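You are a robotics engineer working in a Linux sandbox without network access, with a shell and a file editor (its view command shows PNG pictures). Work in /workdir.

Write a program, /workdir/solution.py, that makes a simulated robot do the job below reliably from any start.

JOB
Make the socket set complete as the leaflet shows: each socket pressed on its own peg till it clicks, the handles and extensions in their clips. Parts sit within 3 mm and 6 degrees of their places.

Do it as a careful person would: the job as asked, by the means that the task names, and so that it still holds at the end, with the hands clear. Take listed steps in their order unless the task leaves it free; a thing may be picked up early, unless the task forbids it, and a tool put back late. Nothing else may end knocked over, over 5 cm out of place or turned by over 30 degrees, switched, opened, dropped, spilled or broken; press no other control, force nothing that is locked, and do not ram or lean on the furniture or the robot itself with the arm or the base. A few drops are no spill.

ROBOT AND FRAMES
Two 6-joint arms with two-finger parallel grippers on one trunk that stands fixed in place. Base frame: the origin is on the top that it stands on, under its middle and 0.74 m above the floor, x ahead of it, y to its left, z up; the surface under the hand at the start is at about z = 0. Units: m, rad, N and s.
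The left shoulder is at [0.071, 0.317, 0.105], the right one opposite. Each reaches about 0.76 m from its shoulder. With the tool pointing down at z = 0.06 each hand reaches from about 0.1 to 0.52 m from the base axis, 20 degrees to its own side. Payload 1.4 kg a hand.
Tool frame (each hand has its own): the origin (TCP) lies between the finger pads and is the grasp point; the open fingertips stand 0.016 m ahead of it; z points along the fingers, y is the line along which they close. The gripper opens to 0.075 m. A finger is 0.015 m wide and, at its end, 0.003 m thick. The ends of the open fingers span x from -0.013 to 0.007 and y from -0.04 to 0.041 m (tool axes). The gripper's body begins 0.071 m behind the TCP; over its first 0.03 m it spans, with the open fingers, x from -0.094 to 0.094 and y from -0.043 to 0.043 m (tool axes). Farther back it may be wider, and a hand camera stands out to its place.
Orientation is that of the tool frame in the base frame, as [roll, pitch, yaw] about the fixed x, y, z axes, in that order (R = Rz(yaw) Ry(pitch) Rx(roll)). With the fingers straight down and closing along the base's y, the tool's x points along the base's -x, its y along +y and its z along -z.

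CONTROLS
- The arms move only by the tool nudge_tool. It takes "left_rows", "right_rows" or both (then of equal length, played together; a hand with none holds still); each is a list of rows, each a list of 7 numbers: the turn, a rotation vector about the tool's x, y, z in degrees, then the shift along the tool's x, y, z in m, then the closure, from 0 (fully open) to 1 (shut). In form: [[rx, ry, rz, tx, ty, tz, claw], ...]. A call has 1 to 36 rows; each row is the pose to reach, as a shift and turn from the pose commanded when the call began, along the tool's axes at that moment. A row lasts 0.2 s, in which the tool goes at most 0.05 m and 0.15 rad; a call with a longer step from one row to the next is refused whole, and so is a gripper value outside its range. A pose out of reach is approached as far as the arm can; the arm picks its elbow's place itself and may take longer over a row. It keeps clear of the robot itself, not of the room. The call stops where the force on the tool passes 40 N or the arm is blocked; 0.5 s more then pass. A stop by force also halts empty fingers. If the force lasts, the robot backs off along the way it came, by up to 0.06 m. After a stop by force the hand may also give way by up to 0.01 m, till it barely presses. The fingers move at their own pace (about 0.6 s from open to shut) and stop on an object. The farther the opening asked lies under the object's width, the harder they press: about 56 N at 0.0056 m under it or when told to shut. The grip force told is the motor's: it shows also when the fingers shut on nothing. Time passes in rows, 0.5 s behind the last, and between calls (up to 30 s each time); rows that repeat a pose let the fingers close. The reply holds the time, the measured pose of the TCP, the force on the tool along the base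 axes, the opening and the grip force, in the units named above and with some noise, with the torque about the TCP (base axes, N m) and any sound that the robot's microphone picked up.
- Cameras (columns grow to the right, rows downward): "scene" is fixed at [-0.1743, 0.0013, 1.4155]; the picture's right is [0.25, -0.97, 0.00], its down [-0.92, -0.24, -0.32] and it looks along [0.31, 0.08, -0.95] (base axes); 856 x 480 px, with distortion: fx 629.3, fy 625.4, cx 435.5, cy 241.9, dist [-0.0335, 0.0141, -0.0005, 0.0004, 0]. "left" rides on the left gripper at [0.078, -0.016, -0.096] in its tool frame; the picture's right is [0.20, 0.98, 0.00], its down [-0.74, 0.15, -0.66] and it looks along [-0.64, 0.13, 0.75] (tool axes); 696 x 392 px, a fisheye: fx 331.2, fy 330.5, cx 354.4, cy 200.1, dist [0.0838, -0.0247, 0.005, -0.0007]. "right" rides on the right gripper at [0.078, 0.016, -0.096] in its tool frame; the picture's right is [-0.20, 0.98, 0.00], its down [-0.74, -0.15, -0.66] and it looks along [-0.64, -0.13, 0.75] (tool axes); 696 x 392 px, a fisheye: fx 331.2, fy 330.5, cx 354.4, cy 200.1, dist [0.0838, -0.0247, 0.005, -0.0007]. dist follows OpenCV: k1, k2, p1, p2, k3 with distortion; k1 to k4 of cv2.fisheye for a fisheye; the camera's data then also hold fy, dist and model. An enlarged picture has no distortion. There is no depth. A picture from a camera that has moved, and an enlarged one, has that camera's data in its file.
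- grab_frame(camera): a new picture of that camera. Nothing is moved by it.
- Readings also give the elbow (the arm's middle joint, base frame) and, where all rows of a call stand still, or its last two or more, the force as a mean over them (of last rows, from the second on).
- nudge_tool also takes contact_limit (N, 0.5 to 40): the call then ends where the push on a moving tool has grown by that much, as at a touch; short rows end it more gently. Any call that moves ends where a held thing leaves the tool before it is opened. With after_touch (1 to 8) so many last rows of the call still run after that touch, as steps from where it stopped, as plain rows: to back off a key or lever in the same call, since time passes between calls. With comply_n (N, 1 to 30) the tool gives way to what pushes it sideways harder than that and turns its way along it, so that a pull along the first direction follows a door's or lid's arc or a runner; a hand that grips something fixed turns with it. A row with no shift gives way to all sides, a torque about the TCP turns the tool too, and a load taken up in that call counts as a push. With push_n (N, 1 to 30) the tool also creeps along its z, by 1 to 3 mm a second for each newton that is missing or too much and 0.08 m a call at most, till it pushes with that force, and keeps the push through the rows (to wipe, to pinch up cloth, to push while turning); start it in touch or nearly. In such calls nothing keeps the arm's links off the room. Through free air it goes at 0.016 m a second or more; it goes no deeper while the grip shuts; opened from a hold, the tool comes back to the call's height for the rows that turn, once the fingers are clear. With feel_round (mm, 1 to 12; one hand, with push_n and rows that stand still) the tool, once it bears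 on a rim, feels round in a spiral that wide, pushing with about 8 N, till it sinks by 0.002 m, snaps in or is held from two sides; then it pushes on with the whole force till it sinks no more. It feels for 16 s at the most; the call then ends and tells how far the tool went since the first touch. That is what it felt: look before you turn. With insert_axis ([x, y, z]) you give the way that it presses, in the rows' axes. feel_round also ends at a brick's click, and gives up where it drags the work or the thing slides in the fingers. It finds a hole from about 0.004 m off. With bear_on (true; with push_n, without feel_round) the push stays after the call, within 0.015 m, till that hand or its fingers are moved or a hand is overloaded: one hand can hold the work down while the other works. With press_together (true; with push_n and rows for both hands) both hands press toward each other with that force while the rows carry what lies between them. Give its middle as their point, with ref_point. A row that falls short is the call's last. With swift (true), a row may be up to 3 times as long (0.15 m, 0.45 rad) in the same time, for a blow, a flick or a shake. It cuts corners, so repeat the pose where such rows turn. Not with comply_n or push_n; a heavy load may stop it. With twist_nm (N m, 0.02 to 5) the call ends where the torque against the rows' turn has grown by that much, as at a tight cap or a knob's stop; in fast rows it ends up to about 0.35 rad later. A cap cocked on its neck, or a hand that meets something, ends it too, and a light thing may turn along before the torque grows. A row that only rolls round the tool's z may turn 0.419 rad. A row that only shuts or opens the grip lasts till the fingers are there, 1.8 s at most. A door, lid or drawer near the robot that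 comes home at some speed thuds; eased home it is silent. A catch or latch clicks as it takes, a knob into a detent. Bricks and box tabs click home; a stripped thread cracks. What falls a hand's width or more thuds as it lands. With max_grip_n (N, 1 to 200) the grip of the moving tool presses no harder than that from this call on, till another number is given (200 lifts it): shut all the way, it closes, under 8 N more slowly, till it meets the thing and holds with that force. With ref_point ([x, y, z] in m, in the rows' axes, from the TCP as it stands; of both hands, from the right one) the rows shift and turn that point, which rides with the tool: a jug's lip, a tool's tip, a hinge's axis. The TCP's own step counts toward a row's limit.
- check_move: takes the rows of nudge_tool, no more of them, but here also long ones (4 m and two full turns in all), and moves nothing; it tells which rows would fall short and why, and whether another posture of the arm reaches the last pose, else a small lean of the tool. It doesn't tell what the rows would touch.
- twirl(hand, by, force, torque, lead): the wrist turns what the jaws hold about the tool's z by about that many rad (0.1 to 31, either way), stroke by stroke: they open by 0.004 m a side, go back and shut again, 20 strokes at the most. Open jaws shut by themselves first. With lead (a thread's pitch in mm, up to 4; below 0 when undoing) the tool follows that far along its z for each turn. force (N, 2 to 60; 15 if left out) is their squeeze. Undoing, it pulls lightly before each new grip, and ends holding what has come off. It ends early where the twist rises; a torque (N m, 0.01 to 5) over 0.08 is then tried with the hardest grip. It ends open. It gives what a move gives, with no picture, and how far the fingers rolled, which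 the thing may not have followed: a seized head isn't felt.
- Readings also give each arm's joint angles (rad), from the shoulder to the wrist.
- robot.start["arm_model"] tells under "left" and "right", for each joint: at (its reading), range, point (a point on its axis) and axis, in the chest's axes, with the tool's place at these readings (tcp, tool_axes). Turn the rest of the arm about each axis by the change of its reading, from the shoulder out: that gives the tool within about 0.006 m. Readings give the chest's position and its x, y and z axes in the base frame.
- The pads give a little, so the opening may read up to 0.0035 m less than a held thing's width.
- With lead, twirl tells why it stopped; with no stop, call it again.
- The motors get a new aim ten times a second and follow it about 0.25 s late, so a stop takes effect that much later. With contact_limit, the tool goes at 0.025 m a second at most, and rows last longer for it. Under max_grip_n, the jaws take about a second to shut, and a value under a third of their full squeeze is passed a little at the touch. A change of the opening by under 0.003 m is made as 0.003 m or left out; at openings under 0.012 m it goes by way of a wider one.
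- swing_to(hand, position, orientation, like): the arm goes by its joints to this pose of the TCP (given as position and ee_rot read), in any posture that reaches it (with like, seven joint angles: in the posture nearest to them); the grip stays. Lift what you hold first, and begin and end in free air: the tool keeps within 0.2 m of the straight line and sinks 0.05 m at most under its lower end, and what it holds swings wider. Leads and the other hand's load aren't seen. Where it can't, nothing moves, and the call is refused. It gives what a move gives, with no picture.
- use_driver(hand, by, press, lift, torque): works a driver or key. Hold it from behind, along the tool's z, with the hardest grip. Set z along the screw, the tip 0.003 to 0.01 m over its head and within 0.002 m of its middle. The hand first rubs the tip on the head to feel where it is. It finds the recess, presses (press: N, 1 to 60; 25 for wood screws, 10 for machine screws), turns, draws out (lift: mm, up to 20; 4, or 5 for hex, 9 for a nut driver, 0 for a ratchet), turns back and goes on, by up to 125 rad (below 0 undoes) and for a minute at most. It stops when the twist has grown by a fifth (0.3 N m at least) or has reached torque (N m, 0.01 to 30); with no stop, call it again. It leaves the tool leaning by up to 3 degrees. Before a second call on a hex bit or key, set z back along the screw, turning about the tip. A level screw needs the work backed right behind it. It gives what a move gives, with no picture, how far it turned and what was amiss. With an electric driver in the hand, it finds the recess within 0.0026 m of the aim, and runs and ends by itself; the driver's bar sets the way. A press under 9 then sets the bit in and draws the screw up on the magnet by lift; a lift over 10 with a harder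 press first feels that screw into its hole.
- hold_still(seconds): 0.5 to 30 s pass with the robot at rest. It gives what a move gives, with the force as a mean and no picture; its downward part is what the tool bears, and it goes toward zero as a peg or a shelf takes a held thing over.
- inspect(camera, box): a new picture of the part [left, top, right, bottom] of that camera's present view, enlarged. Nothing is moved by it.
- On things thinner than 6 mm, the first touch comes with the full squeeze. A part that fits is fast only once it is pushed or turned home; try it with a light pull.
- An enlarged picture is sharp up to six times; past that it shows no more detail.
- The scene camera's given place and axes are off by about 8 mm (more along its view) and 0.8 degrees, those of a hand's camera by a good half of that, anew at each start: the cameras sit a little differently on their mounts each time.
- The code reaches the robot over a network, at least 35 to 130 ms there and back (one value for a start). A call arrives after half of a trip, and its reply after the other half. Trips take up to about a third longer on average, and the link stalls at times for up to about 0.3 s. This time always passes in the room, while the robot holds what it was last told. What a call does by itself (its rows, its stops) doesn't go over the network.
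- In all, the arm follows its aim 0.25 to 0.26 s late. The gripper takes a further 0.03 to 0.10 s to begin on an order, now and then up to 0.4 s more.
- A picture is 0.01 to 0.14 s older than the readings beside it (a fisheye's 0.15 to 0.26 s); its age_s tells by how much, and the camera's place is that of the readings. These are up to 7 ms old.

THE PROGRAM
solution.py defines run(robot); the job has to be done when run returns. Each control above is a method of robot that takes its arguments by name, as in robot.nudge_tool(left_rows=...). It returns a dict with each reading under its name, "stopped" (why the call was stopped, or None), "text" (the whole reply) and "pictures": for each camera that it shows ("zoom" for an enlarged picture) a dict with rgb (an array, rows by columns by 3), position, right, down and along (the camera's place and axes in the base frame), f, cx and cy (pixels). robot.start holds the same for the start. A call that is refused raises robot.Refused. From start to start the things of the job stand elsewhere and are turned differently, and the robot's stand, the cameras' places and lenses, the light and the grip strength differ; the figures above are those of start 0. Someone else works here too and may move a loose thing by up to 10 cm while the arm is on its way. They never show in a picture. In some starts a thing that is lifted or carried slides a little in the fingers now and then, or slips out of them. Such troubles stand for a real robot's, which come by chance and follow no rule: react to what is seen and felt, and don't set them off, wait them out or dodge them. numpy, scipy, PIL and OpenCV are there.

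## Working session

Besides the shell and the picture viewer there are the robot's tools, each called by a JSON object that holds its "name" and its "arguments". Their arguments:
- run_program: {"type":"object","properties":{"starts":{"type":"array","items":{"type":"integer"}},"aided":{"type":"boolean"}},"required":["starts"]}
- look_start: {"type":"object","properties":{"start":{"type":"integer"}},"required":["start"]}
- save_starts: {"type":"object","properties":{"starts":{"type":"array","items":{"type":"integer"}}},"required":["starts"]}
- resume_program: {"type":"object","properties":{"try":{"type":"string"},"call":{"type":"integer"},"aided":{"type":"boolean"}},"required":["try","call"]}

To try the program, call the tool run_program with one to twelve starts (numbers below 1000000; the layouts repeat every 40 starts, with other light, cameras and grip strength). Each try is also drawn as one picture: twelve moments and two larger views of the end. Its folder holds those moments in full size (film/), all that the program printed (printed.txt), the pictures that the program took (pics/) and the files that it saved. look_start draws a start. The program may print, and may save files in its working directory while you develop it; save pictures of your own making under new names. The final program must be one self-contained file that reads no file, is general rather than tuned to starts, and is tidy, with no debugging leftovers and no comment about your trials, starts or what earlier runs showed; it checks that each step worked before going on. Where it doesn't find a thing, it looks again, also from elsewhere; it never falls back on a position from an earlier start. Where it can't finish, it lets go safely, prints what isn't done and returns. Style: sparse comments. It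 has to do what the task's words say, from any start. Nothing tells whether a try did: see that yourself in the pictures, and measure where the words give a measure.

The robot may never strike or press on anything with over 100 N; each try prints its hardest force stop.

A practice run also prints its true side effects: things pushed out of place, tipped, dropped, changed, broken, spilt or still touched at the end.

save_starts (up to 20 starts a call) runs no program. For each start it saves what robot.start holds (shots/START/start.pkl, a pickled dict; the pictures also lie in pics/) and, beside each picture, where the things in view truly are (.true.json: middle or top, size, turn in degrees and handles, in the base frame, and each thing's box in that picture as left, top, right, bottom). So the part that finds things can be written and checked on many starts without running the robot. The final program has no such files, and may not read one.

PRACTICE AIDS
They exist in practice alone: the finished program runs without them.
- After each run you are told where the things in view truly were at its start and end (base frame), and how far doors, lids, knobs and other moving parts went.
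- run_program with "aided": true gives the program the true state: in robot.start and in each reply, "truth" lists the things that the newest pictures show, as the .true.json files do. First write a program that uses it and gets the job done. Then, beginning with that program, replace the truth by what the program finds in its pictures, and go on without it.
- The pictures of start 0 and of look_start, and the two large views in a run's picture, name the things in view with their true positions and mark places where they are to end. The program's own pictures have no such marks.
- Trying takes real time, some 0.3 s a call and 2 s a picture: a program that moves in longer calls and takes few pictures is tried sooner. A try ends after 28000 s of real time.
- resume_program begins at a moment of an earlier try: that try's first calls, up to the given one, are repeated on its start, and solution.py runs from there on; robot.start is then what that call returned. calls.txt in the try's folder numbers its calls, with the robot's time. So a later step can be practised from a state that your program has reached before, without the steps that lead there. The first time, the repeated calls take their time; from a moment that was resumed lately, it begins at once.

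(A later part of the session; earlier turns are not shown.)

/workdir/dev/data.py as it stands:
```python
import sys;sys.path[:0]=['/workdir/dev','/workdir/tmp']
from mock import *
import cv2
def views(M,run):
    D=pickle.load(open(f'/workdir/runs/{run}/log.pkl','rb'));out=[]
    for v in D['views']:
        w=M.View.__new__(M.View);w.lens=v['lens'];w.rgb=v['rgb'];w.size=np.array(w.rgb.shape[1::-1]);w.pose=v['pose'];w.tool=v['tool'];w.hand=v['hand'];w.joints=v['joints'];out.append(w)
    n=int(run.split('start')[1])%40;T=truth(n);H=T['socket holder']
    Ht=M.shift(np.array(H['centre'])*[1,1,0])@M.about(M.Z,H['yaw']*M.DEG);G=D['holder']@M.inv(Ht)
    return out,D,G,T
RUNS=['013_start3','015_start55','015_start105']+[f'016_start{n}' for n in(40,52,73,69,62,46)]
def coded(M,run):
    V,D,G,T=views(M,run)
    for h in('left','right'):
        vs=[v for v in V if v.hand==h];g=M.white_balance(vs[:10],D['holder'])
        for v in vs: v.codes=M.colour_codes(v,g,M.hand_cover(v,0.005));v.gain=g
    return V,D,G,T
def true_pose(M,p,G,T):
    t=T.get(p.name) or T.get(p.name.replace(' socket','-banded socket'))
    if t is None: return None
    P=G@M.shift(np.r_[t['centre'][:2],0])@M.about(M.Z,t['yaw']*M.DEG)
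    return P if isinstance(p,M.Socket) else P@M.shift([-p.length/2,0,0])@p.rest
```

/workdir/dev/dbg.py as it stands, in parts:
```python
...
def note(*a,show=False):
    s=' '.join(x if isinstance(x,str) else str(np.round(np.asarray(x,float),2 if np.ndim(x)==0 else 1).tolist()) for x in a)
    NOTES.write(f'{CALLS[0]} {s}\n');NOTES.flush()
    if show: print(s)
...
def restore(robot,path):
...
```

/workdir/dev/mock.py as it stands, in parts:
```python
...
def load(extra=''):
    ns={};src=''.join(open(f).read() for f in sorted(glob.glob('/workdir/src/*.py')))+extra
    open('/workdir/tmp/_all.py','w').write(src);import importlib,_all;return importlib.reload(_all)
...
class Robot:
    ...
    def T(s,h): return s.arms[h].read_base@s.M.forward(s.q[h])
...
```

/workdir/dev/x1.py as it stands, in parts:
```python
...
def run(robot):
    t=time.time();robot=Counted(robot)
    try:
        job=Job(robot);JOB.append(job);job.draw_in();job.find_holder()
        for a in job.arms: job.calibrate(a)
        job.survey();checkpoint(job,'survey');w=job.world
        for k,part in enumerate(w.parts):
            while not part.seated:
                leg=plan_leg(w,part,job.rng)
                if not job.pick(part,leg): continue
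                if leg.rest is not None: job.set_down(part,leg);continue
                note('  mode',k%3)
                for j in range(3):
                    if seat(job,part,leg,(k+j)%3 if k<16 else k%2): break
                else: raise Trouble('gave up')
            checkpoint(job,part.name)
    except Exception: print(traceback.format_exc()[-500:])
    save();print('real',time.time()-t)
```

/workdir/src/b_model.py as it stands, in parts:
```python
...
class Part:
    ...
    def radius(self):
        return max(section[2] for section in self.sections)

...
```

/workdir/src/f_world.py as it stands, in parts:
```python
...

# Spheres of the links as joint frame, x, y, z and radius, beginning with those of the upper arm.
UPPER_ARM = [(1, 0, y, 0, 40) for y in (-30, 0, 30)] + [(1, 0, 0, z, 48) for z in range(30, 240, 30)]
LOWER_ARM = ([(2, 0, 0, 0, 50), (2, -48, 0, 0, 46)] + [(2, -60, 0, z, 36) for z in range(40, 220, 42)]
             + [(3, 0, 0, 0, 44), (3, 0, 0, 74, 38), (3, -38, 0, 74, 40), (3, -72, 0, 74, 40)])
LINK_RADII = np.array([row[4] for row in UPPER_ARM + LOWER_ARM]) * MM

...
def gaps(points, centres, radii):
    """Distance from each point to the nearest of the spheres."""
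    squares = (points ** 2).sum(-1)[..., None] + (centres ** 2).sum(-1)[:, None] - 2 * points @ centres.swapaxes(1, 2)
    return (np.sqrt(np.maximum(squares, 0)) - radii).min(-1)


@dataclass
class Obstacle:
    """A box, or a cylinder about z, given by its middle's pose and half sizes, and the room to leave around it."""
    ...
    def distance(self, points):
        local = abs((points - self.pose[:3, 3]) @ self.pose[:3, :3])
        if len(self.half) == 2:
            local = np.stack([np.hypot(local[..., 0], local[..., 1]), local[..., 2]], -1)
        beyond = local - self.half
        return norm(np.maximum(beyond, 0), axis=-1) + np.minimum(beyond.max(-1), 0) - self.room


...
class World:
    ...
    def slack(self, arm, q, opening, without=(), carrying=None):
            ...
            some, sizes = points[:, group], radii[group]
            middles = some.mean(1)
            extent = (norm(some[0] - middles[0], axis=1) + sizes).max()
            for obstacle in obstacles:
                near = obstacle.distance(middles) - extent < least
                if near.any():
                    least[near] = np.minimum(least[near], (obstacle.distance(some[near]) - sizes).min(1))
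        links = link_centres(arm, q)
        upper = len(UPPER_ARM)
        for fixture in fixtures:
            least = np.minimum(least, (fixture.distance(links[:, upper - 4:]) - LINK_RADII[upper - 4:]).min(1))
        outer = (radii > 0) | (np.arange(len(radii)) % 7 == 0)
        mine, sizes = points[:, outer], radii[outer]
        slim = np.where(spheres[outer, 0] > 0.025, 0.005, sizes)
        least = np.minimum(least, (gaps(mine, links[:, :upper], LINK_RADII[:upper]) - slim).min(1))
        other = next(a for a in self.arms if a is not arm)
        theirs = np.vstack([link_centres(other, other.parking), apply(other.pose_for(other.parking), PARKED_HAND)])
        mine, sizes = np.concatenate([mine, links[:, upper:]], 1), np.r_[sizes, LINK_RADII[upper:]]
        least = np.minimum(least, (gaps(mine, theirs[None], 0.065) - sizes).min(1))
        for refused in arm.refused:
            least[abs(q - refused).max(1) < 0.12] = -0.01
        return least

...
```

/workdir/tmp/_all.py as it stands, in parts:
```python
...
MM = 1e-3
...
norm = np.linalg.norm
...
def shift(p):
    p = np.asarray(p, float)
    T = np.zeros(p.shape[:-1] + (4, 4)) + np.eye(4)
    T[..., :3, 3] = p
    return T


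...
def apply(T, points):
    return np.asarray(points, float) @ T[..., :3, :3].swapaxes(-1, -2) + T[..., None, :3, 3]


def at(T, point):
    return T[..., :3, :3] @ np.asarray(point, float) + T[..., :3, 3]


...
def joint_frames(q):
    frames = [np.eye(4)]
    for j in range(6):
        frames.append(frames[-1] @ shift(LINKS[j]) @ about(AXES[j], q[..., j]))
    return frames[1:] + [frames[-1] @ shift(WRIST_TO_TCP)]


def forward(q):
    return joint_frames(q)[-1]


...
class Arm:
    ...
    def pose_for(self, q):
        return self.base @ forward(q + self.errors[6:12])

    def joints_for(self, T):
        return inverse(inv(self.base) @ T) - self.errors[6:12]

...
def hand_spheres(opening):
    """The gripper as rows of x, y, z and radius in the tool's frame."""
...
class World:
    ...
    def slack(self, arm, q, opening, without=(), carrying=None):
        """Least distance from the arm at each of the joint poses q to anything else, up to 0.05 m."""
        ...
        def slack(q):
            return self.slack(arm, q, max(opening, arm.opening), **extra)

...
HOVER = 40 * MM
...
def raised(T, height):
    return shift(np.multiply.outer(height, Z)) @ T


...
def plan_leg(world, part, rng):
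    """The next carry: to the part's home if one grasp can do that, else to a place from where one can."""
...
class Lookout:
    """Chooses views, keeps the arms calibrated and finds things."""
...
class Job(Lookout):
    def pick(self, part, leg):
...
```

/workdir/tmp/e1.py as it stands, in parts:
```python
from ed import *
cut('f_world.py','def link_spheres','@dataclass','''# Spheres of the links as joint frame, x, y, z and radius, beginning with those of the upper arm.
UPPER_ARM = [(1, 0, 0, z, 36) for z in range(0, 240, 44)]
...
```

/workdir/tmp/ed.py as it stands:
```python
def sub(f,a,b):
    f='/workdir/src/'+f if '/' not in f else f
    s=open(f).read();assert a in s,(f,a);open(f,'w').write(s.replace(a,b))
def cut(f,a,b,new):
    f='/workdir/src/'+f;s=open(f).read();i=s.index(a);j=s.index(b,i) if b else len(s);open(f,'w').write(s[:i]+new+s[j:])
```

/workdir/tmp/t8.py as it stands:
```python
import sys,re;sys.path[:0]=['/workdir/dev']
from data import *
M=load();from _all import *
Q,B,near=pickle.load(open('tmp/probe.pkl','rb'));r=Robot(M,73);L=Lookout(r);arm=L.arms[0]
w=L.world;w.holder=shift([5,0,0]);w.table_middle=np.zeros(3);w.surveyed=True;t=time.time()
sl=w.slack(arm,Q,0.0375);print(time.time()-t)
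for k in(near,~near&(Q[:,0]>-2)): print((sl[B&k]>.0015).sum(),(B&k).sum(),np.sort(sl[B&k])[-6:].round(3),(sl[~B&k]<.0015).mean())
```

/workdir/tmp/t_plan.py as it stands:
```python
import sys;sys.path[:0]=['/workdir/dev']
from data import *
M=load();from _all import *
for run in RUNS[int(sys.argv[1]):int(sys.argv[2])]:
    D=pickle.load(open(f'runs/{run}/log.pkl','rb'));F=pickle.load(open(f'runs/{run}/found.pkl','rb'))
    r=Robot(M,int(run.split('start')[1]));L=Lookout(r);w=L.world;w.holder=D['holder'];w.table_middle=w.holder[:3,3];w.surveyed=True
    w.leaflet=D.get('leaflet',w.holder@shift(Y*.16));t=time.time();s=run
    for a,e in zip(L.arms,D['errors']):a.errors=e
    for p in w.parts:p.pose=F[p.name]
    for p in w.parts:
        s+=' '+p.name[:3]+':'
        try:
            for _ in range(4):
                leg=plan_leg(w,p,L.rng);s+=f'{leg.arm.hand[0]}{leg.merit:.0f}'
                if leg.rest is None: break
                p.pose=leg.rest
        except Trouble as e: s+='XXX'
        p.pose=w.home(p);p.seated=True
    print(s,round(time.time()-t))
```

```bash
cd /workdir; cat > tmp/t9.py <<'E'
import sys,re;sys.path[:0]=['/workdir/dev']
from data import *
import os;os.chdir('tmp')
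M=load(open('/workdir/dev/dbg.py').read());from _all import *
np.set_printoptions(linewidth=200,suppress=True,precision=2)
job=restore(Robot(M,73),'/workdir/runs/021_start73/ck_107.pkl');w=job.world;p=w.parts[0];leg=plan_leg(w,p,job.rng);arm=leg.arm
print(leg.merit,arm.errors[6:12]);q=arm.joints_for(raised(leg.source,np.array([0,HOVER])));print(q,w.slack(arm,q,0.057,[p])*1e3,arm.aim)
Q,B,near=pickle.load(open('probe.pkl','rb'));L=Lookout(Robot(M,73));a=L.arms[0];w=L.world;w.holder=shift([5,0,0]);w.table_middle=np.zeros(3)
for x in w.parts:x.pose=shift([5,0,0])
sl=w.slack(a,Q,0.0375);k=B&near&(sl>0);print(np.c_[Q[k],sl[k]*1e3,a.pose_for(Q[k])[:,:3,3]*1e3-[60,300,0]]);print(w.slack(a,q,0.057)*1e3)
E
python tmp/t9.py
```

```text
13.740583680762517 [ 0.    0.   -0.04 -0.04  0.02 -0.05]
[[ 0.48 -0.45  2.52  1.15 -0.01 -0.51]
 [ 0.49 -0.47  2.37  1.32 -0.01 -0.51]] [11.79 23.81] [-0.72 -0.24  2.01  1.35  0.03  0.81]
[[   1.79   -0.6     2.6     1.01   -0.15   -0.85    4.04  -18.72  120.56   29.35]
 [  -0.9    -0.68    2.48    0.83   -0.02   -0.04    3.07  116.51 -143.37   81.  ]
 [   1.74   -0.78    2.45    1.19    0.2     0.61    5.24  -10.93  116.72   85.83]
 [  -1.27   -0.03    2.36    1.21    0.17   -0.39   11.17  -11.7  -112.38   42.54]
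 [  -0.39   -0.12    2.32    1.14   -0.01    0.02    3.18  120.61  -47.45   44.06]
 [   1.69   -0.31    2.43    1.27    0.15   -0.49   11.31   34.96   88.15   61.27]
 [   0.66   -0.58    2.42    0.88    0.03    0.06    8.82  148.23  112.23   82.38]
 [   2.05   -0.2     2.32    1.29    0.1    -0.31    2.08  -21.5   106.85   68.37]
 [   2.1    -0.4     2.41    1.3     0.15   -0.64   12.37   -1.86  103.09   72.27]
 [   0.15   -0.53    2.47    0.76    0.08    0.16   13.81  199.68   24.01   64.24]]
[-0.24  9.3 ]
```

```bash
cd /workdir; cat > tmp/t7.py <<'E'
import sys,re;sys.path[:0]=['/workdir/dev']
from data import *
M=load();from _all import *
from scipy.optimize import differential_evolution as de
np.set_printoptions(linewidth=200,suppress=True,precision=1)
Q,B,near=pickle.load(open('tmp/probe.pkl','rb'));r=Robot(M,73);L=Lookout(r);arm=L.arms[0]
Q,B=Q[near],B[near];T=forward(Q);F=joint_frames(Q)
S=hand_spheres(0.0375);S=S[S[:,0]<.02];P=apply(T,S[:,:3]);R=S[:,3]
def seg(P,a,b):
    a,b=a[:,None],b[:,None];t=np.clip(((P-a)*(b-a)).sum(-1)/((b-a)**2).sum(-1),0,1);return norm(P-a-t[...,None]*(b-a),axis=-1)
o=np.ones((len(Q),1))
segs=[(o*[0,0,-.105],o*[0,0,-.045]),(at(F[1],-.03*Y),at(F[1],.03*Y)),(at(F[1],Z*.03),at(F[1],Z*.264))]
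D=np.array([(seg(P,a,b)-R).min(1) for a,b in segs])*1e3
k=(D.min(0)<110)|B|(Q[:,2]>2.1);Q,B,T,D=Q[k],B[k],T[k],D[:,k];segs=[(a[k],b[k]) for a,b in segs]
def slack(x):
    C=apply(T,x[:3][None]*MM);E=np.array([seg(C,a,b)[:,0] for a,b in segs])*1e3-x[3]
    return (np.minimum(D,E)-x[4:7,None]).min(0)
def cost(x):
    s=slack(x);return 6*np.clip(s[B]+2,0,6).sum()+np.clip(2-s[~B],0,6).sum()
res=de(cost,[(50,130),(-40,20),(-160,-70),(0,45),(30,70),(30,60),(30,60)],seed=1,maxiter=120,popsize=15,tol=1e-4);s=slack(res.x)
print(res.x,(s[B]>0).sum(),B.sum(),(s[~B]<0).sum(),np.sort(s[B])[-8:],np.sort(s[~B])[:12])
E
python tmp/t7.py
```

```text
[  68.   -15.  -159.5   38.    70.    39.6   50.5] 6 106 36 [-0.7 -0.1  0.5  8.9  9.6 10.5 18.1 18.4] [-21.4 -12.8 -11.2  -9.4  -9.1  -8.6  -8.3  -8.2  -7.4  -6.9  -6.6  -6.6]
```

```bash
cd /workdir; python - <<'E'
import sys;sys.path[:0]=['tmp']
from ed import *
cut('f_world.py',"        slim = np.where(","        other = next","""        least = np.minimum(least, body_slack(q, spheres[outer], arm.side))
""")
sub('f_world.py',"UPPER_ARM = [(1, 0, y, 0, 40) for y in (-30, 0, 30)] + [(1, 0, 0, z, 48) for z in range(30, 240, 30)]","UPPER_ARM = [(1, 0, 0, z, 40) for z in range(120, 240, 36)]")
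sub('f_world.py',"(fixture.distance(links[:, upper - 4:]) - LINK_RADII[upper - 4:])","(fixture.distance(links) - LINK_RADII)")
sub('f_world.py',"        upper = len(UPPER_ARM)\n","")
sub('f_world.py',"links[:, upper:]], 1), np.r_[sizes, LINK_RADII[upper:]]","links], 1), np.r_[sizes, LINK_RADII]")
cut('f_world.py',"# Spheres of the links","LINK_RADII","""# Spheres of the links as joint frame, x, y, z and radius.
LINK_SPHERES = ([(1, 0, 0, z, 40) for z in range(120, 240, 36)] + [(2, 0, 0, 0, 50), (2, -48, 0, 0, 46)]
                + [(2, -60, 0, z, 36) for z in range(40, 220, 42)]
                + [(3, 0, 0, 0, 44), (3, 0, 0, 74, 38), (3, -38, 0, 74, 40), (3, -72, 0, 74, 40)])
BODY_SPHERES = ([(0, 0, 0, z, 62) for z in (-90, -50)] + [(1, 0, y, 0, 41) for y in (-30, 0, 30)]
                + [(1, 0, 0, z, 51) for z in range(30, 240, 25)])
""")
sub('f_world.py',"UPPER_ARM + LOWER_ARM","LINK_SPHERES")
sub('f_world.py','''@dataclass
class Obstacle''','''def body_slack(q, spheres, side):
    """Room between the hand and its own shoulder and upper arm, as the robot's own guard reckons it."""
    spheres = np.vstack([spheres[spheres[:, 0] < 0.025], np.array([[70, -16 * side, z, r] for z, r in ((-110, 14), (-155, 34))]) * MM])
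    frames = joint_frames(q)
    body = np.stack([at(frames[j], np.array(p) * MM) for j, *p, _ in BODY_SPHERES], 1)
    return (gaps(apply(frames[-1], spheres[:, :3]), body, np.array(BODY_SPHERES)[:, 4] * MM) - spheres[:, 3]).min(1)


@dataclass
class Obstacle''')
sub('f_world.py',"abs(q - refused).max(1) < 0.12","abs(q - refused).max(1) < 0.15")
sub('dev/x1.py',"                if not job.pick(part,leg): continue\n","""                try:
                    if not job.pick(part,leg): continue
                except Trouble as e:
                    note(str(e),show=True);n[0]+=1
                    if leg.arm.held or n[0]>4: raise
                    continue
""")
sub('dev/x1.py',"t=time.time();","t=time.time();n=[0];")
E
sed -i 's/w.surveyed=True;/[setattr(p,"pose",shift([5,0,0])) for p in w.parts];/' tmp/t8.py; python tmp/t8.py; python tmp/t_plan.py 0 5 > tmp/o1.txt & sleep 1; python tmp/t_plan.py 5 9 | cut -c1-120; wait; cat tmp/o1.txt | cut -c1-120; ./mk.sh dev/dbg.py dev/x1.py
```

```text
0.8095211982727051
7 106 [0.009 0.009 0.009 0.011 0.021 0.026] 0.019417475728155338
0 158 [-0.017 -0.016 -0.014 -0.013 -0.012 -0.008] 0.2360178970917226
016_start73 red:l14 ora:l13 yel:l14 gre:r13 tea:l15 blu:r14 pur:l14 pin:r14 bro:l15 whi:r11 bla:l15 gre:r14 dee:l15 dee:
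016_start69 red:l14 ora:l12 yel:l14 gre:r14 tea:l14 blu:l14 pur:l14 pin:r14 bro:l14 whi:l14 bla:l15 gre:l15 dee:l15 dee:
016_start62 red:l15 ora:r14 yel:r14 gre:r14 tea:l15r14 blu:r13 pur:r12 pin:r13 bro:l15 whi:r15 bla:l11 gre:r15 dee:r15 d
016_start46 red:l15 ora:r10 yel:l14 gre:r14 tea:l13 blu:r14 pur:l7 pin:r13 bro:l15 whi:r14 bla:l14 gre:r15 dee:r15 dee:r
013_start3 red:r15 ora:r14 yel:r14 gre:r14 tea:r12 blu:r14 pur:r12 pin:r14 bro:r15 whi:r15 bla:l14 gre:r15 dee:r15 dee:r
015_start55 red:r15 ora:r14 yel:r14 gre:r14 tea:r12 blu:r14 pur:r14 pin:r14 bro:r14 whi:r15 bla:r14 gre:r15 dee:r15 dee:
015_start105 red:r15 ora:r14 yel:r14 gre:r14 tea:r12 blu:r14 pur:r13 pin:r14 bro:r15 whi:r15 bla:r14 gre:r15 dee:r15 dee
016_start40 red:l15 ora:l12 yel:l14 gre:l14 tea:l14 blu:r15 pur:l14 pin:r14 bro:l14 whi:l15 bla:l15 gre:l7 dee:l15 dee:r
016_start52 red:l11 ora:r14l14 yel:l14 gre:r14 tea:l14 blu:l15 pur:l14 pin:r14 bro:l15 whi:l14 bla:l15 gre:r15 dee:l15 d
```

{"name": "run_program", "arguments": {"starts": [73], "aided": true}}

```text
start 73: the program ran to its end; ended at 330 s after 194 calls; force stops 0; side effects: set socket30 is still touched; picture: runs/022_start73/film.png
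truly, at the start (base frame, m): socket holder middle [0.267, 0.081, 0.018], turned -85.0 degrees; ratchet handle middle [0.305, 0.546, 0.017], turned 2.0 degrees; short extension middle [0.426, -0.207, 0.01], turned -97.0 degrees; long extension middle [0.312, -0.335, 0.009], turned 0.0 degrees; spinner handle middle [0.483, 0.327, 0.013], turned -108.0 degrees; red-banded socket middle [0.154, 0.337, 0.021], turned -78.0 degrees; orange-banded socket middle [0.115, -0.16, 0.021], turned 26.0 degrees; yellow-banded socket middle [0.221, 0.313, 0.021], turned 80.0 degrees; green-banded socket middle [0.281, -0.234, 0.021], turned 95.0 degrees; teal-banded socket middle [0.453, 0.485, 0.019], turned -106.0 degrees; blue-banded socket middle [0.178, -0.164, 0.019], turned -95.0 degrees; purple-banded socket middle [0.24, 0.48, 0.019], turned -5.0 degrees; pink-banded socket middle [0.371, -0.164, 0.019], turned 126.0 degrees; brown-banded socket middle [0.309, 0.415, 0.019], turned -20.0 degrees; white-banded socket middle [0.181, -0.256, 0.019], turned -55.0 degrees; black-banded socket middle [0.196, 0.447, 0.019], turned 127.0 degrees
truly, at the end (base frame, m): socket holder middle [0.267, 0.081, 0.018], turned -85.0 degrees; ratchet handle middle [0.305, 0.546, 0.017], turned 2.0 degrees; short extension middle [0.426, -0.207, 0.01], turned -97.0 degrees; long extension middle [0.312, -0.335, 0.009], turned 0.0 degrees; spinner handle middle [0.483, 0.327, 0.013], turned -108.0 degrees; red-banded socket middle [0.331, 0.238, 0.037], turned -70.0 degrees; orange-banded socket middle [0.323, 0.193, 0.077], turned 42.0 degrees; yellow-banded socket middle [0.221, 0.313, 0.021], turned 80.0 degrees; green-banded socket middle [0.281, -0.234, 0.021], turned 95.0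 degrees; teal-banded socket middle [0.453, 0.485, 0.019], turned -106.0 degrees; blue-banded socket middle [0.178, -0.164, 0.019], turned -95.0 degrees; purple-banded socket middle [0.24, 0.48, 0.019], turned -5.0 degrees; pink-banded socket middle [0.371, -0.164, 0.019], turned 126.0 degrees; brown-banded socket middle [0.309, 0.415, 0.019], turned -20.0 degrees; white-banded socket middle [0.181, -0.256, 0.019], turned -55.0 degrees; black-banded socket middle [0.196, 0.447, 0.019], turned 127.0 degrees
the left arm stopped: stopped in row 15 (left hand): the arm was blocked (arm near the robot's body); the commanded pose is now the measured one
Traceback (most recent call last):
  File "solution.py", line 1432, in run
    else: raise Trouble('gave up')
          ^^^^^^^^^^^^^^^^^^^^^^^^
<run_path>.Trouble: gave up

real 159.81021356582642
```

```bash
cd /workdir; tail -n +21 runs/022_start73/notes.txt | cut -c1-330 | head -70
```

```text
113 CHECKPOINT survey 113
114     TEXT nudge_tool stops so far: 1 | stopped in row 15 (left hand): the arm was blocked (arm near the robot's body); the commanded pose is now the measured one
114 the left arm stopped: stopped in row 15 (left hand): the arm was blocked (arm near the robot's body); the commanded pose is now the measured one
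115     TEXT swing_to stops so far: 1
116     TEXT nudge_tool stops so far: 1
117 pick red socket left 0.18 [1.8, 1.9, 0.0]
118     TEXT nudge_tool stops so far: 1
120     TEXT nudge_tool stops so far: 1
122     TEXT nudge_tool stops so far: 1
124     TEXT nudge_tool stops so far: 1
126     TEXT nudge_tool stops so far: 1
127   identify red socket [7.2]
128     TEXT nudge_tool stops so far: 1
129 pick red socket left 0.31 [1.3, 1.2, 0.0]
130     TEXT nudge_tool stops so far: 1
131     TEXT nudge_tool stops so far: 1
131   width -1.76 [-1.3, -0.7, -2.9]
132     TEXT nudge_tool stops so far: 1
132   mode 0.0
133     TEXT nudge_tool stops so far: 1
134   hold 50.0 0.67 [0.1, -1.1, 0.0] [-0.1, 0.8, -0.5]
135     TEXT nudge_tool stops so far: 1
136   line 0.0 248.0 0.78 [-3.8, 9.6, -5.5] [-0.5, -0.2, -0.1]
137     TEXT nudge_tool stops so far: 1
138   line 0.0 260.0 0.77 [-3.7, 5.0, -6.2] [-0.3, 0.3, -0.0]
139     TEXT nudge_tool stops so far: 1
140   line 0.0 260.0 0.78 [-2.1, 6.3, -6.3] [-0.5, 0.4, 0.0]
141     TEXT nudge_tool stops so far: 1
141   down [0.4, 3.5, 4.8] 1.0 [0.9, 4.4, 6.6] 42.8
142     TEXT nudge_tool stops so far: 1
142   push6 [0.8, 3.7, 4.5] 1.03 [-1.2, 0.9, 7.5] 42.8
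143     TEXT nudge_tool stops so far: 1
143   push14 [0.9, 3.5, 3.3] 0.34 [0.5, 1.6, 11.1] 42.8
144     TEXT nudge_tool stops so far: 1
144   relax [-0.9, 3.3, 3.2] 0.09 [-0.6, 0.9, -1.2] 42.8
145   hold 49.0 0.65 [0.0, 0.2, 0.0] [0.3, -0.1, -0.2]
145   seen [-1.0, 3.1, 3.4] 0.14 [-0.6, 0.9, -1.2] 42.8
146     TEXT nudge_tool stops so far: 1
147     TEXT nudge_tool stops so far: 1
148 CHECKPOINT red socket 148
149     TEXT nudge_tool stops so far: 1
150     TEXT nudge_tool stops so far: 1
151 pick orange socket left 0.84 [0.0, -1.3, 0.0]
152     TEXT nudge_tool stops so far: 1
153     TEXT nudge_tool stops so far: 1
153   width -1.8 [-1.0, -0.4, 1.2]
154     TEXT nudge_tool stops so far: 1
154   mode 1.0
155     TEXT nudge_tool stops so far: 1
156   hold 79.0 0.72 [0.0, 2.3, -0.0] [0.3, 0.9, 1.8]
157     TEXT nudge_tool stops so far: 1
158   line 1.0 550.0 0.54 [-9.6, 4.8, -5.8] [-0.5, -2.0, 0.7]
159     TEXT nudge_tool stops so far: 1
160   line 1.0 615.0 0.57 [-4.2, 3.8, -4.5] [0.8, -1.4, 0.5]
161     TEXT nudge_tool stops so far: 1
162   line 1.0 626.0 0.57 [-4.5, 2.9, -3.5] [0.5, -2.2, 0.4]
163     TEXT nudge_tool stops so far: 1
163   down [-8.2, 3.7, 10.9] 1.66 [2.7, 0.4, 6.0] 40.1
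164     TEXT nudge_tool stops so far: 1
164   push [-8.6, 3.1, 9.7] 0.58 [-5.0, 5.8, 21.3] 40.1
164     FULL time: 289.3|left_position: [0.3261, 0.2009, 0.0583]|left_ee_rot: [-3.114, 0.51, 2.014]|left_ft_force: [-5.0, 5.8, 21.3]|left_mean force: [-2.53, 3.44, 17.1]|left_ft_torque: [0.03, -0.08, -0.09]|left_gripper_width: 0.0401|left_grasp_force: 55.9|left_joint angles: [0.229, -0.098, 0.0, 2.199, 0.728, 1.
165     TEXT swing_to stops so far: 1
165   relax [-7.2, 3.8, 10.4] 0.34 [-0.8, 0.0, 2.1] 40.1
166   hold 71.0 0.65 [0.2, 0.0, -0.1] [-0.0, -0.2, 0.8]
166   seen [-7.2, 3.4, 9.7] 0.5 [-0.8, 0.0, 2.1] 40.1
167     TEXT nudge_tool stops so far: 1
168     TEXT nudge_tool stops so far: 1
169   hold 85.0 0.77 [-0.1, 0.1, 0.1] [-0.1, 0.1, 0.3]
170     TEXT nudge_tool stops so far: 1
171   line 1.0 537.0 0.53 [-7.8, 4.3, -7.0] [0.4, -1.0, 0.5]
```

```bash
cd /workdir && wc -l src/*.py dev/*.py && cat src/a_geom.py src/b_model.py
```

```text
  112 src/a_geom.py
   95 src/b_model.py
  237 src/c_vision.py
  176 src/d_parts.py
  165 src/e_arm.py
  227 src/f_world.py
  116 src/g_plan.py
  145 src/h_look.py
   70 src/i_job.py
   46 dev/base.py
   25 dev/cam.py
   22 dev/data.py
   41 dev/dbg.py
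   15 dev/exp1.py
   28 dev/exp2.py
   28 dev/exp3.py
   18 dev/exp4.py
   41 dev/exp5.py
   11 dev/exp6.py
   23 dev/exp7.py
   26 dev/kin.py
   17 dev/logs.py
   41 dev/mock.py
   13 dev/run_survey.py
   87 dev/track.py
   51 dev/x1.py
   16 dev/x2.py
 1892 total
"""Completes the socket set with both arms, guided by the hand cameras.

Poses are 4x4 matrices. Each arm is calibrated against the printed holder, so that both work in the holder's world.
"""
from dataclasses import dataclass
from functools import cache

import cv2
import numpy as np
from scipy.optimize import least_squares
from scipy.spatial.transform import Rotation

MM = 1e-3
DEG = np.pi / 180
X, Y, Z = np.eye(3)
inv = np.linalg.inv
norm = np.linalg.norm


class Trouble(Exception):
    """A step did not work; the part in hand, if any, is still to be dealt with."""


# ---------------------------------------------------------------- poses and kinematics

def shift(p):
    p = np.asarray(p, float)
    T = np.zeros(p.shape[:-1] + (4, 4)) + np.eye(4)
    T[..., :3, 3] = p
    return T


def turn(v):
    v = np.asarray(v, float)
    T = shift(0 * v)
    T[..., :3, :3] = Rotation.from_rotvec(v.reshape(-1, 3)).as_matrix().reshape(v.shape + (3,))
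    return T


def about(axis, angle):
    return turn(np.multiply.outer(angle, axis))


def untwist(v):
    return shift(v[..., :3]) @ turn(v[..., 3:])


def twist(T):
    v = Rotation.from_matrix(T[..., :3, :3].reshape(-1, 3, 3)).as_rotvec()
    return np.concatenate([T[..., :3, 3], v.reshape(T.shape[:-2] + (3,))], -1)


def apply(T, points):
    return np.asarray(points, float) @ T[..., :3, :3].swapaxes(-1, -2) + T[..., None, :3, 3]


def at(T, point):
    return T[..., :3, :3] @ np.asarray(point, float) + T[..., :3, 3]


def unit(v):
    return v / (norm(v, axis=-1, keepdims=True) + 1e-12)


def grid(*axes):
    return np.stack(np.meshgrid(*axes, indexing='ij'), -1).reshape(-1, len(axes))


def downward(p, yaw, tilt):
    """Tool pose at p with the fingers down, tilted towards the heading yaw."""
    return shift(p) @ about(Z, yaw) @ about(Y, np.pi - tilt)


LINKS = np.array([[0, 0, 0], [0.02, 0, 0], [0, 0, 0.264], [-0.06, 0, 0.245], [0, 0, 0.074], [0, 0, 0]])
AXES = (Z, Y, Y, Y, X, Z)
WRIST_TO_TCP = np.array([0.044, 0, 0.1663])
LOWEST = np.array([-2.583, -1.536, 0.035, -1.536, -1.536, -2.059])
HIGHEST = np.array([2.583, 2.059, 3.054, 1.536, 1.536, 2.059])


def joint_frames(q):
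    frames = [np.eye(4)]
    for j in range(6):
        frames.append(frames[-1] @ shift(LINKS[j]) @ about(AXES[j], q[..., j]))
    return frames[1:] + [frames[-1] @ shift(WRIST_TO_TCP)]


def forward(q):
    return joint_frames(q)[-1]


def inverse(T):
    """Joint angles for tool poses in the arm's own frame; NaN where out of reach."""
    wrist = at(T, -WRIST_TO_TCP)
    q1 = np.arctan2(wrist[..., 1], wrist[..., 0])
    M = about(Z, -q1) @ T
    pitch = np.arctan2(M[..., 0, 2], M[..., 2, 2]) % (2 * np.pi)
    x = norm(wrist[..., :2], axis=-1) - LINKS[1, 0] - LINKS[4, 2] * np.sin(pitch)
    z = wrist[..., 2] - LINKS[4, 2] * np.cos(pitch)
    upper, fore = norm(LINKS[2:4], axis=1)
    cosine = (x * x + z * z - upper ** 2 - fore ** 2) / (2 * upper * fore)
    bend = np.arccos(np.where(abs(cosine) < 0.98, cosine, np.nan))
    q2 = np.arctan2(x, z) - np.arctan2(fore * np.sin(bend), upper + fore * np.cos(bend))
    q3 = bend + np.arctan2(-LINKS[3, 0], LINKS[3, 2])
    q5 = -np.arcsin(np.clip(M[..., 1, 2], -1, 1))
    return np.stack([q1, q2, q3, pitch - q2 - q3, q5, np.arctan2(M[..., 1, 0], M[..., 1, 1])], -1)


def joint_room(q):
    return np.nan_to_num(np.minimum(q - LOWEST, HIGHEST - q).min(-1), nan=-1.0)


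# ---------------------------------------------------------------- the set

COLOURS = dict(red=(190, 45, 40), orange=(215, 120, 40), yellow=(210, 180, 60), green=(55, 140, 70),
               teal=(55, 160, 155), blue=(45, 90, 175), purple=(115, 70, 155), pink=(205, 130, 155),
               brown=(115, 72, 45), white=(205, 208, 205), black=(28, 28, 28), grey=(115, 122, 128),
               plate=(62, 65, 66), steel=(165, 172, 178), rim=(35, 65, 115))
# How the parts' surfaces look, from deep shade to full light.
SHADES = dict(red=[(42, 2, 1), (115, 8, 3), (205, 55, 45)], orange=[(72, 32, 1), (160, 72, 3), (220, 120, 40)],
              yellow=[(62, 46, 1), (155, 120, 4), (210, 180, 65)], green=[(8, 42, 17), (20, 100, 40), (55, 145, 70)],
              teal=[(10, 42, 42), (24, 100, 100), (55, 165, 160)], blue=[(4, 20, 48), (10, 48, 112), (45, 92, 180)],
              purple=[(32, 15, 36), (68, 34, 78), (115, 70, 155)], pink=[(88, 45, 58), (160, 86, 112), (210, 135, 160)],
              brown=[(30, 13, 3), (72, 33, 9), (100, 55, 22)], white=[(96, 91, 88), (150, 146, 142), (225, 225, 222)],
              grey=[(42, 42, 44), (70, 71, 75), (108, 113, 118)], black=[(2, 2, 2), (19, 13, 12), (40, 39, 39)],
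              steel=[(92, 94, 98), (150, 155, 160), (255, 255, 255)],
              metal=[(14, 15, 16), (60, 65, 70), (140, 145, 150), (255, 255, 255)],
              red_grip=[(55, 3, 2), (150, 15, 10), (205, 60, 52), (180, 72, 64), (135, 42, 37)],
              yellow_grip=[(80, 60, 2), (165, 130, 5), (218, 182, 65), (200, 175, 110), (150, 122, 48)])
HOLDER_HALF = np.array([185, 112]) * MM
PLATE = 12 * MM
PEG_RADIUS = 6 * MM
PEG_TOP = 25 * MM
TALLEST = 80 * MM
LEAFLET_SIZE = np.array([0.42, 0.297])
LEAFLET_LEAN = 60 * DEG
LYING = about(Y, np.pi / 2) @ about(Z, np.pi)


@dataclass(eq=False)
class Part:
    """A solid of revolution about its own z axis, as (from, to, radius, colour) sections."""
    name: str
    sections: list
    home: np.ndarray
    pose: np.ndarray = None
    seated: bool = False

    @property
    def length(self):
        return self.sections[-1][1]

    @property
    def radius(self):
        return max(section[2] for section in self.sections)

    def radius_at(self, z):
        return next(r for _, z1, r, _ in self.sections if z <= z1)

    @property
    def middle(self):
        return at(self.pose, Z * self.length / 2)


class Socket(Part):
    def __init__(self, colour, size, u, v, deep=False):
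        height = 66 if deep else 42 if size >= 24 else 38
        top = 0.665 * size + 1
        foot = min(max(top, 11), 15)
        body = 'black' if deep else 'steel'
        sections = [(0, 20, foot, body), (20, height - 14, top, body),
                    (height - 14, height - 2.8, top + 0.12, colour), (height - 2.8, height, top, body)]
        super().__init__(f'{"deep " if deep else ""}{colour} socket', [(a * MM, b * MM, r * MM, c) for a, b, r, c in sections],
                         shift([u * MM, v * MM, PLATE]))
        self.colour, self.deep, self.top_radius = colour, deep, top * MM
        self.rest, self.key = np.eye(4), self.sections[2]
        self.mounts = [(self.home[:3, 3], np.array([PEG_RADIUS, PEG_TOP - PLATE]))]


class Tool(Part):
    def __init__(self, name, sections, home, pitch, clips, grips):
        super().__init__(name, [(a * MM, b * MM, r * MM, c) for a, b, r, c in sections], shift(np.array(home) * MM) @ LYING)
        self.clips, self.grips = np.array(clips) * MM, np.array(grips) * MM
        self.key = self.sections[self.sections[0][3] == 'steel']
        self.rest = shift(Z * self.sections[0][2]) @ about(Y, pitch * DEG) @ LYING
        self.mounts = [(at(self.home, Z * z), np.array([4 * MM, self.radius_at(z) + 5 * MM, 9 * MM])) for z in self.clips]
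        self.mounts += [(at(self.home, Z * z), np.array([1.5, 8, 4]) * MM) for z in (-3.5 * MM, self.length + 3.5 * MM)]


def make_parts():
    """All parts in the leaflet's order, with their homes in the holder's frame."""
    back_row = zip(('red', 'orange', 'yellow', 'green', 'teal', 'blue', 'purple', 'pink'),
                   (32, 30, 27, 24, 22, 19, 17, 15), (-150.6, -96.75, -46.15, 0.45, 43.7, 83.7, 120.3, 154.4))
    front_row = zip(('brown', 'white', 'black', 'grey', 'red', 'yellow', 'green', 'blue'),
                    (14, 13, 12, 10, 21, 19, 17, 13), (np.arange(8) - 3.5) * 43.33)
    return ([Socket(colour, size, u, 78) for colour, size, u in back_row]
            + [Socket(colour, size, u, 14, deep=u > 0) for colour, size, u in front_row]
            + [Tool('ratchet handle', [(0, 98, 12.3, 'red_grip'), (98, 194, 7, 'steel'), (194, 230, 18, None)],
                    (-170.3, -38, 26), 0.7, (30, 170), (125,)),
               Tool('short extension', [(0, 20, 11, 'steel'), (20, 76, 8, 'steel'), (76, 90, 6.4, 'steel')],
                    (78.9, -38, 24), 3.5, (28, 62), (45,)),
               Tool('spinner handle', [(0, 80, 13, 'yellow_grip'), (80, 146, 8, 'steel'), (146, 160, 6.4, 'steel')],
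                    (7.8, -84, 26), 0, (25, 125), (60,)),
               Tool('long extension', [(0, 20, 11, 'steel'), (20, 146, 8, 'steel'), (146, 160, 6.4, 'steel')],
                    (-168.2, -84, 24), 1.8, (34, 124), (80,))])
```

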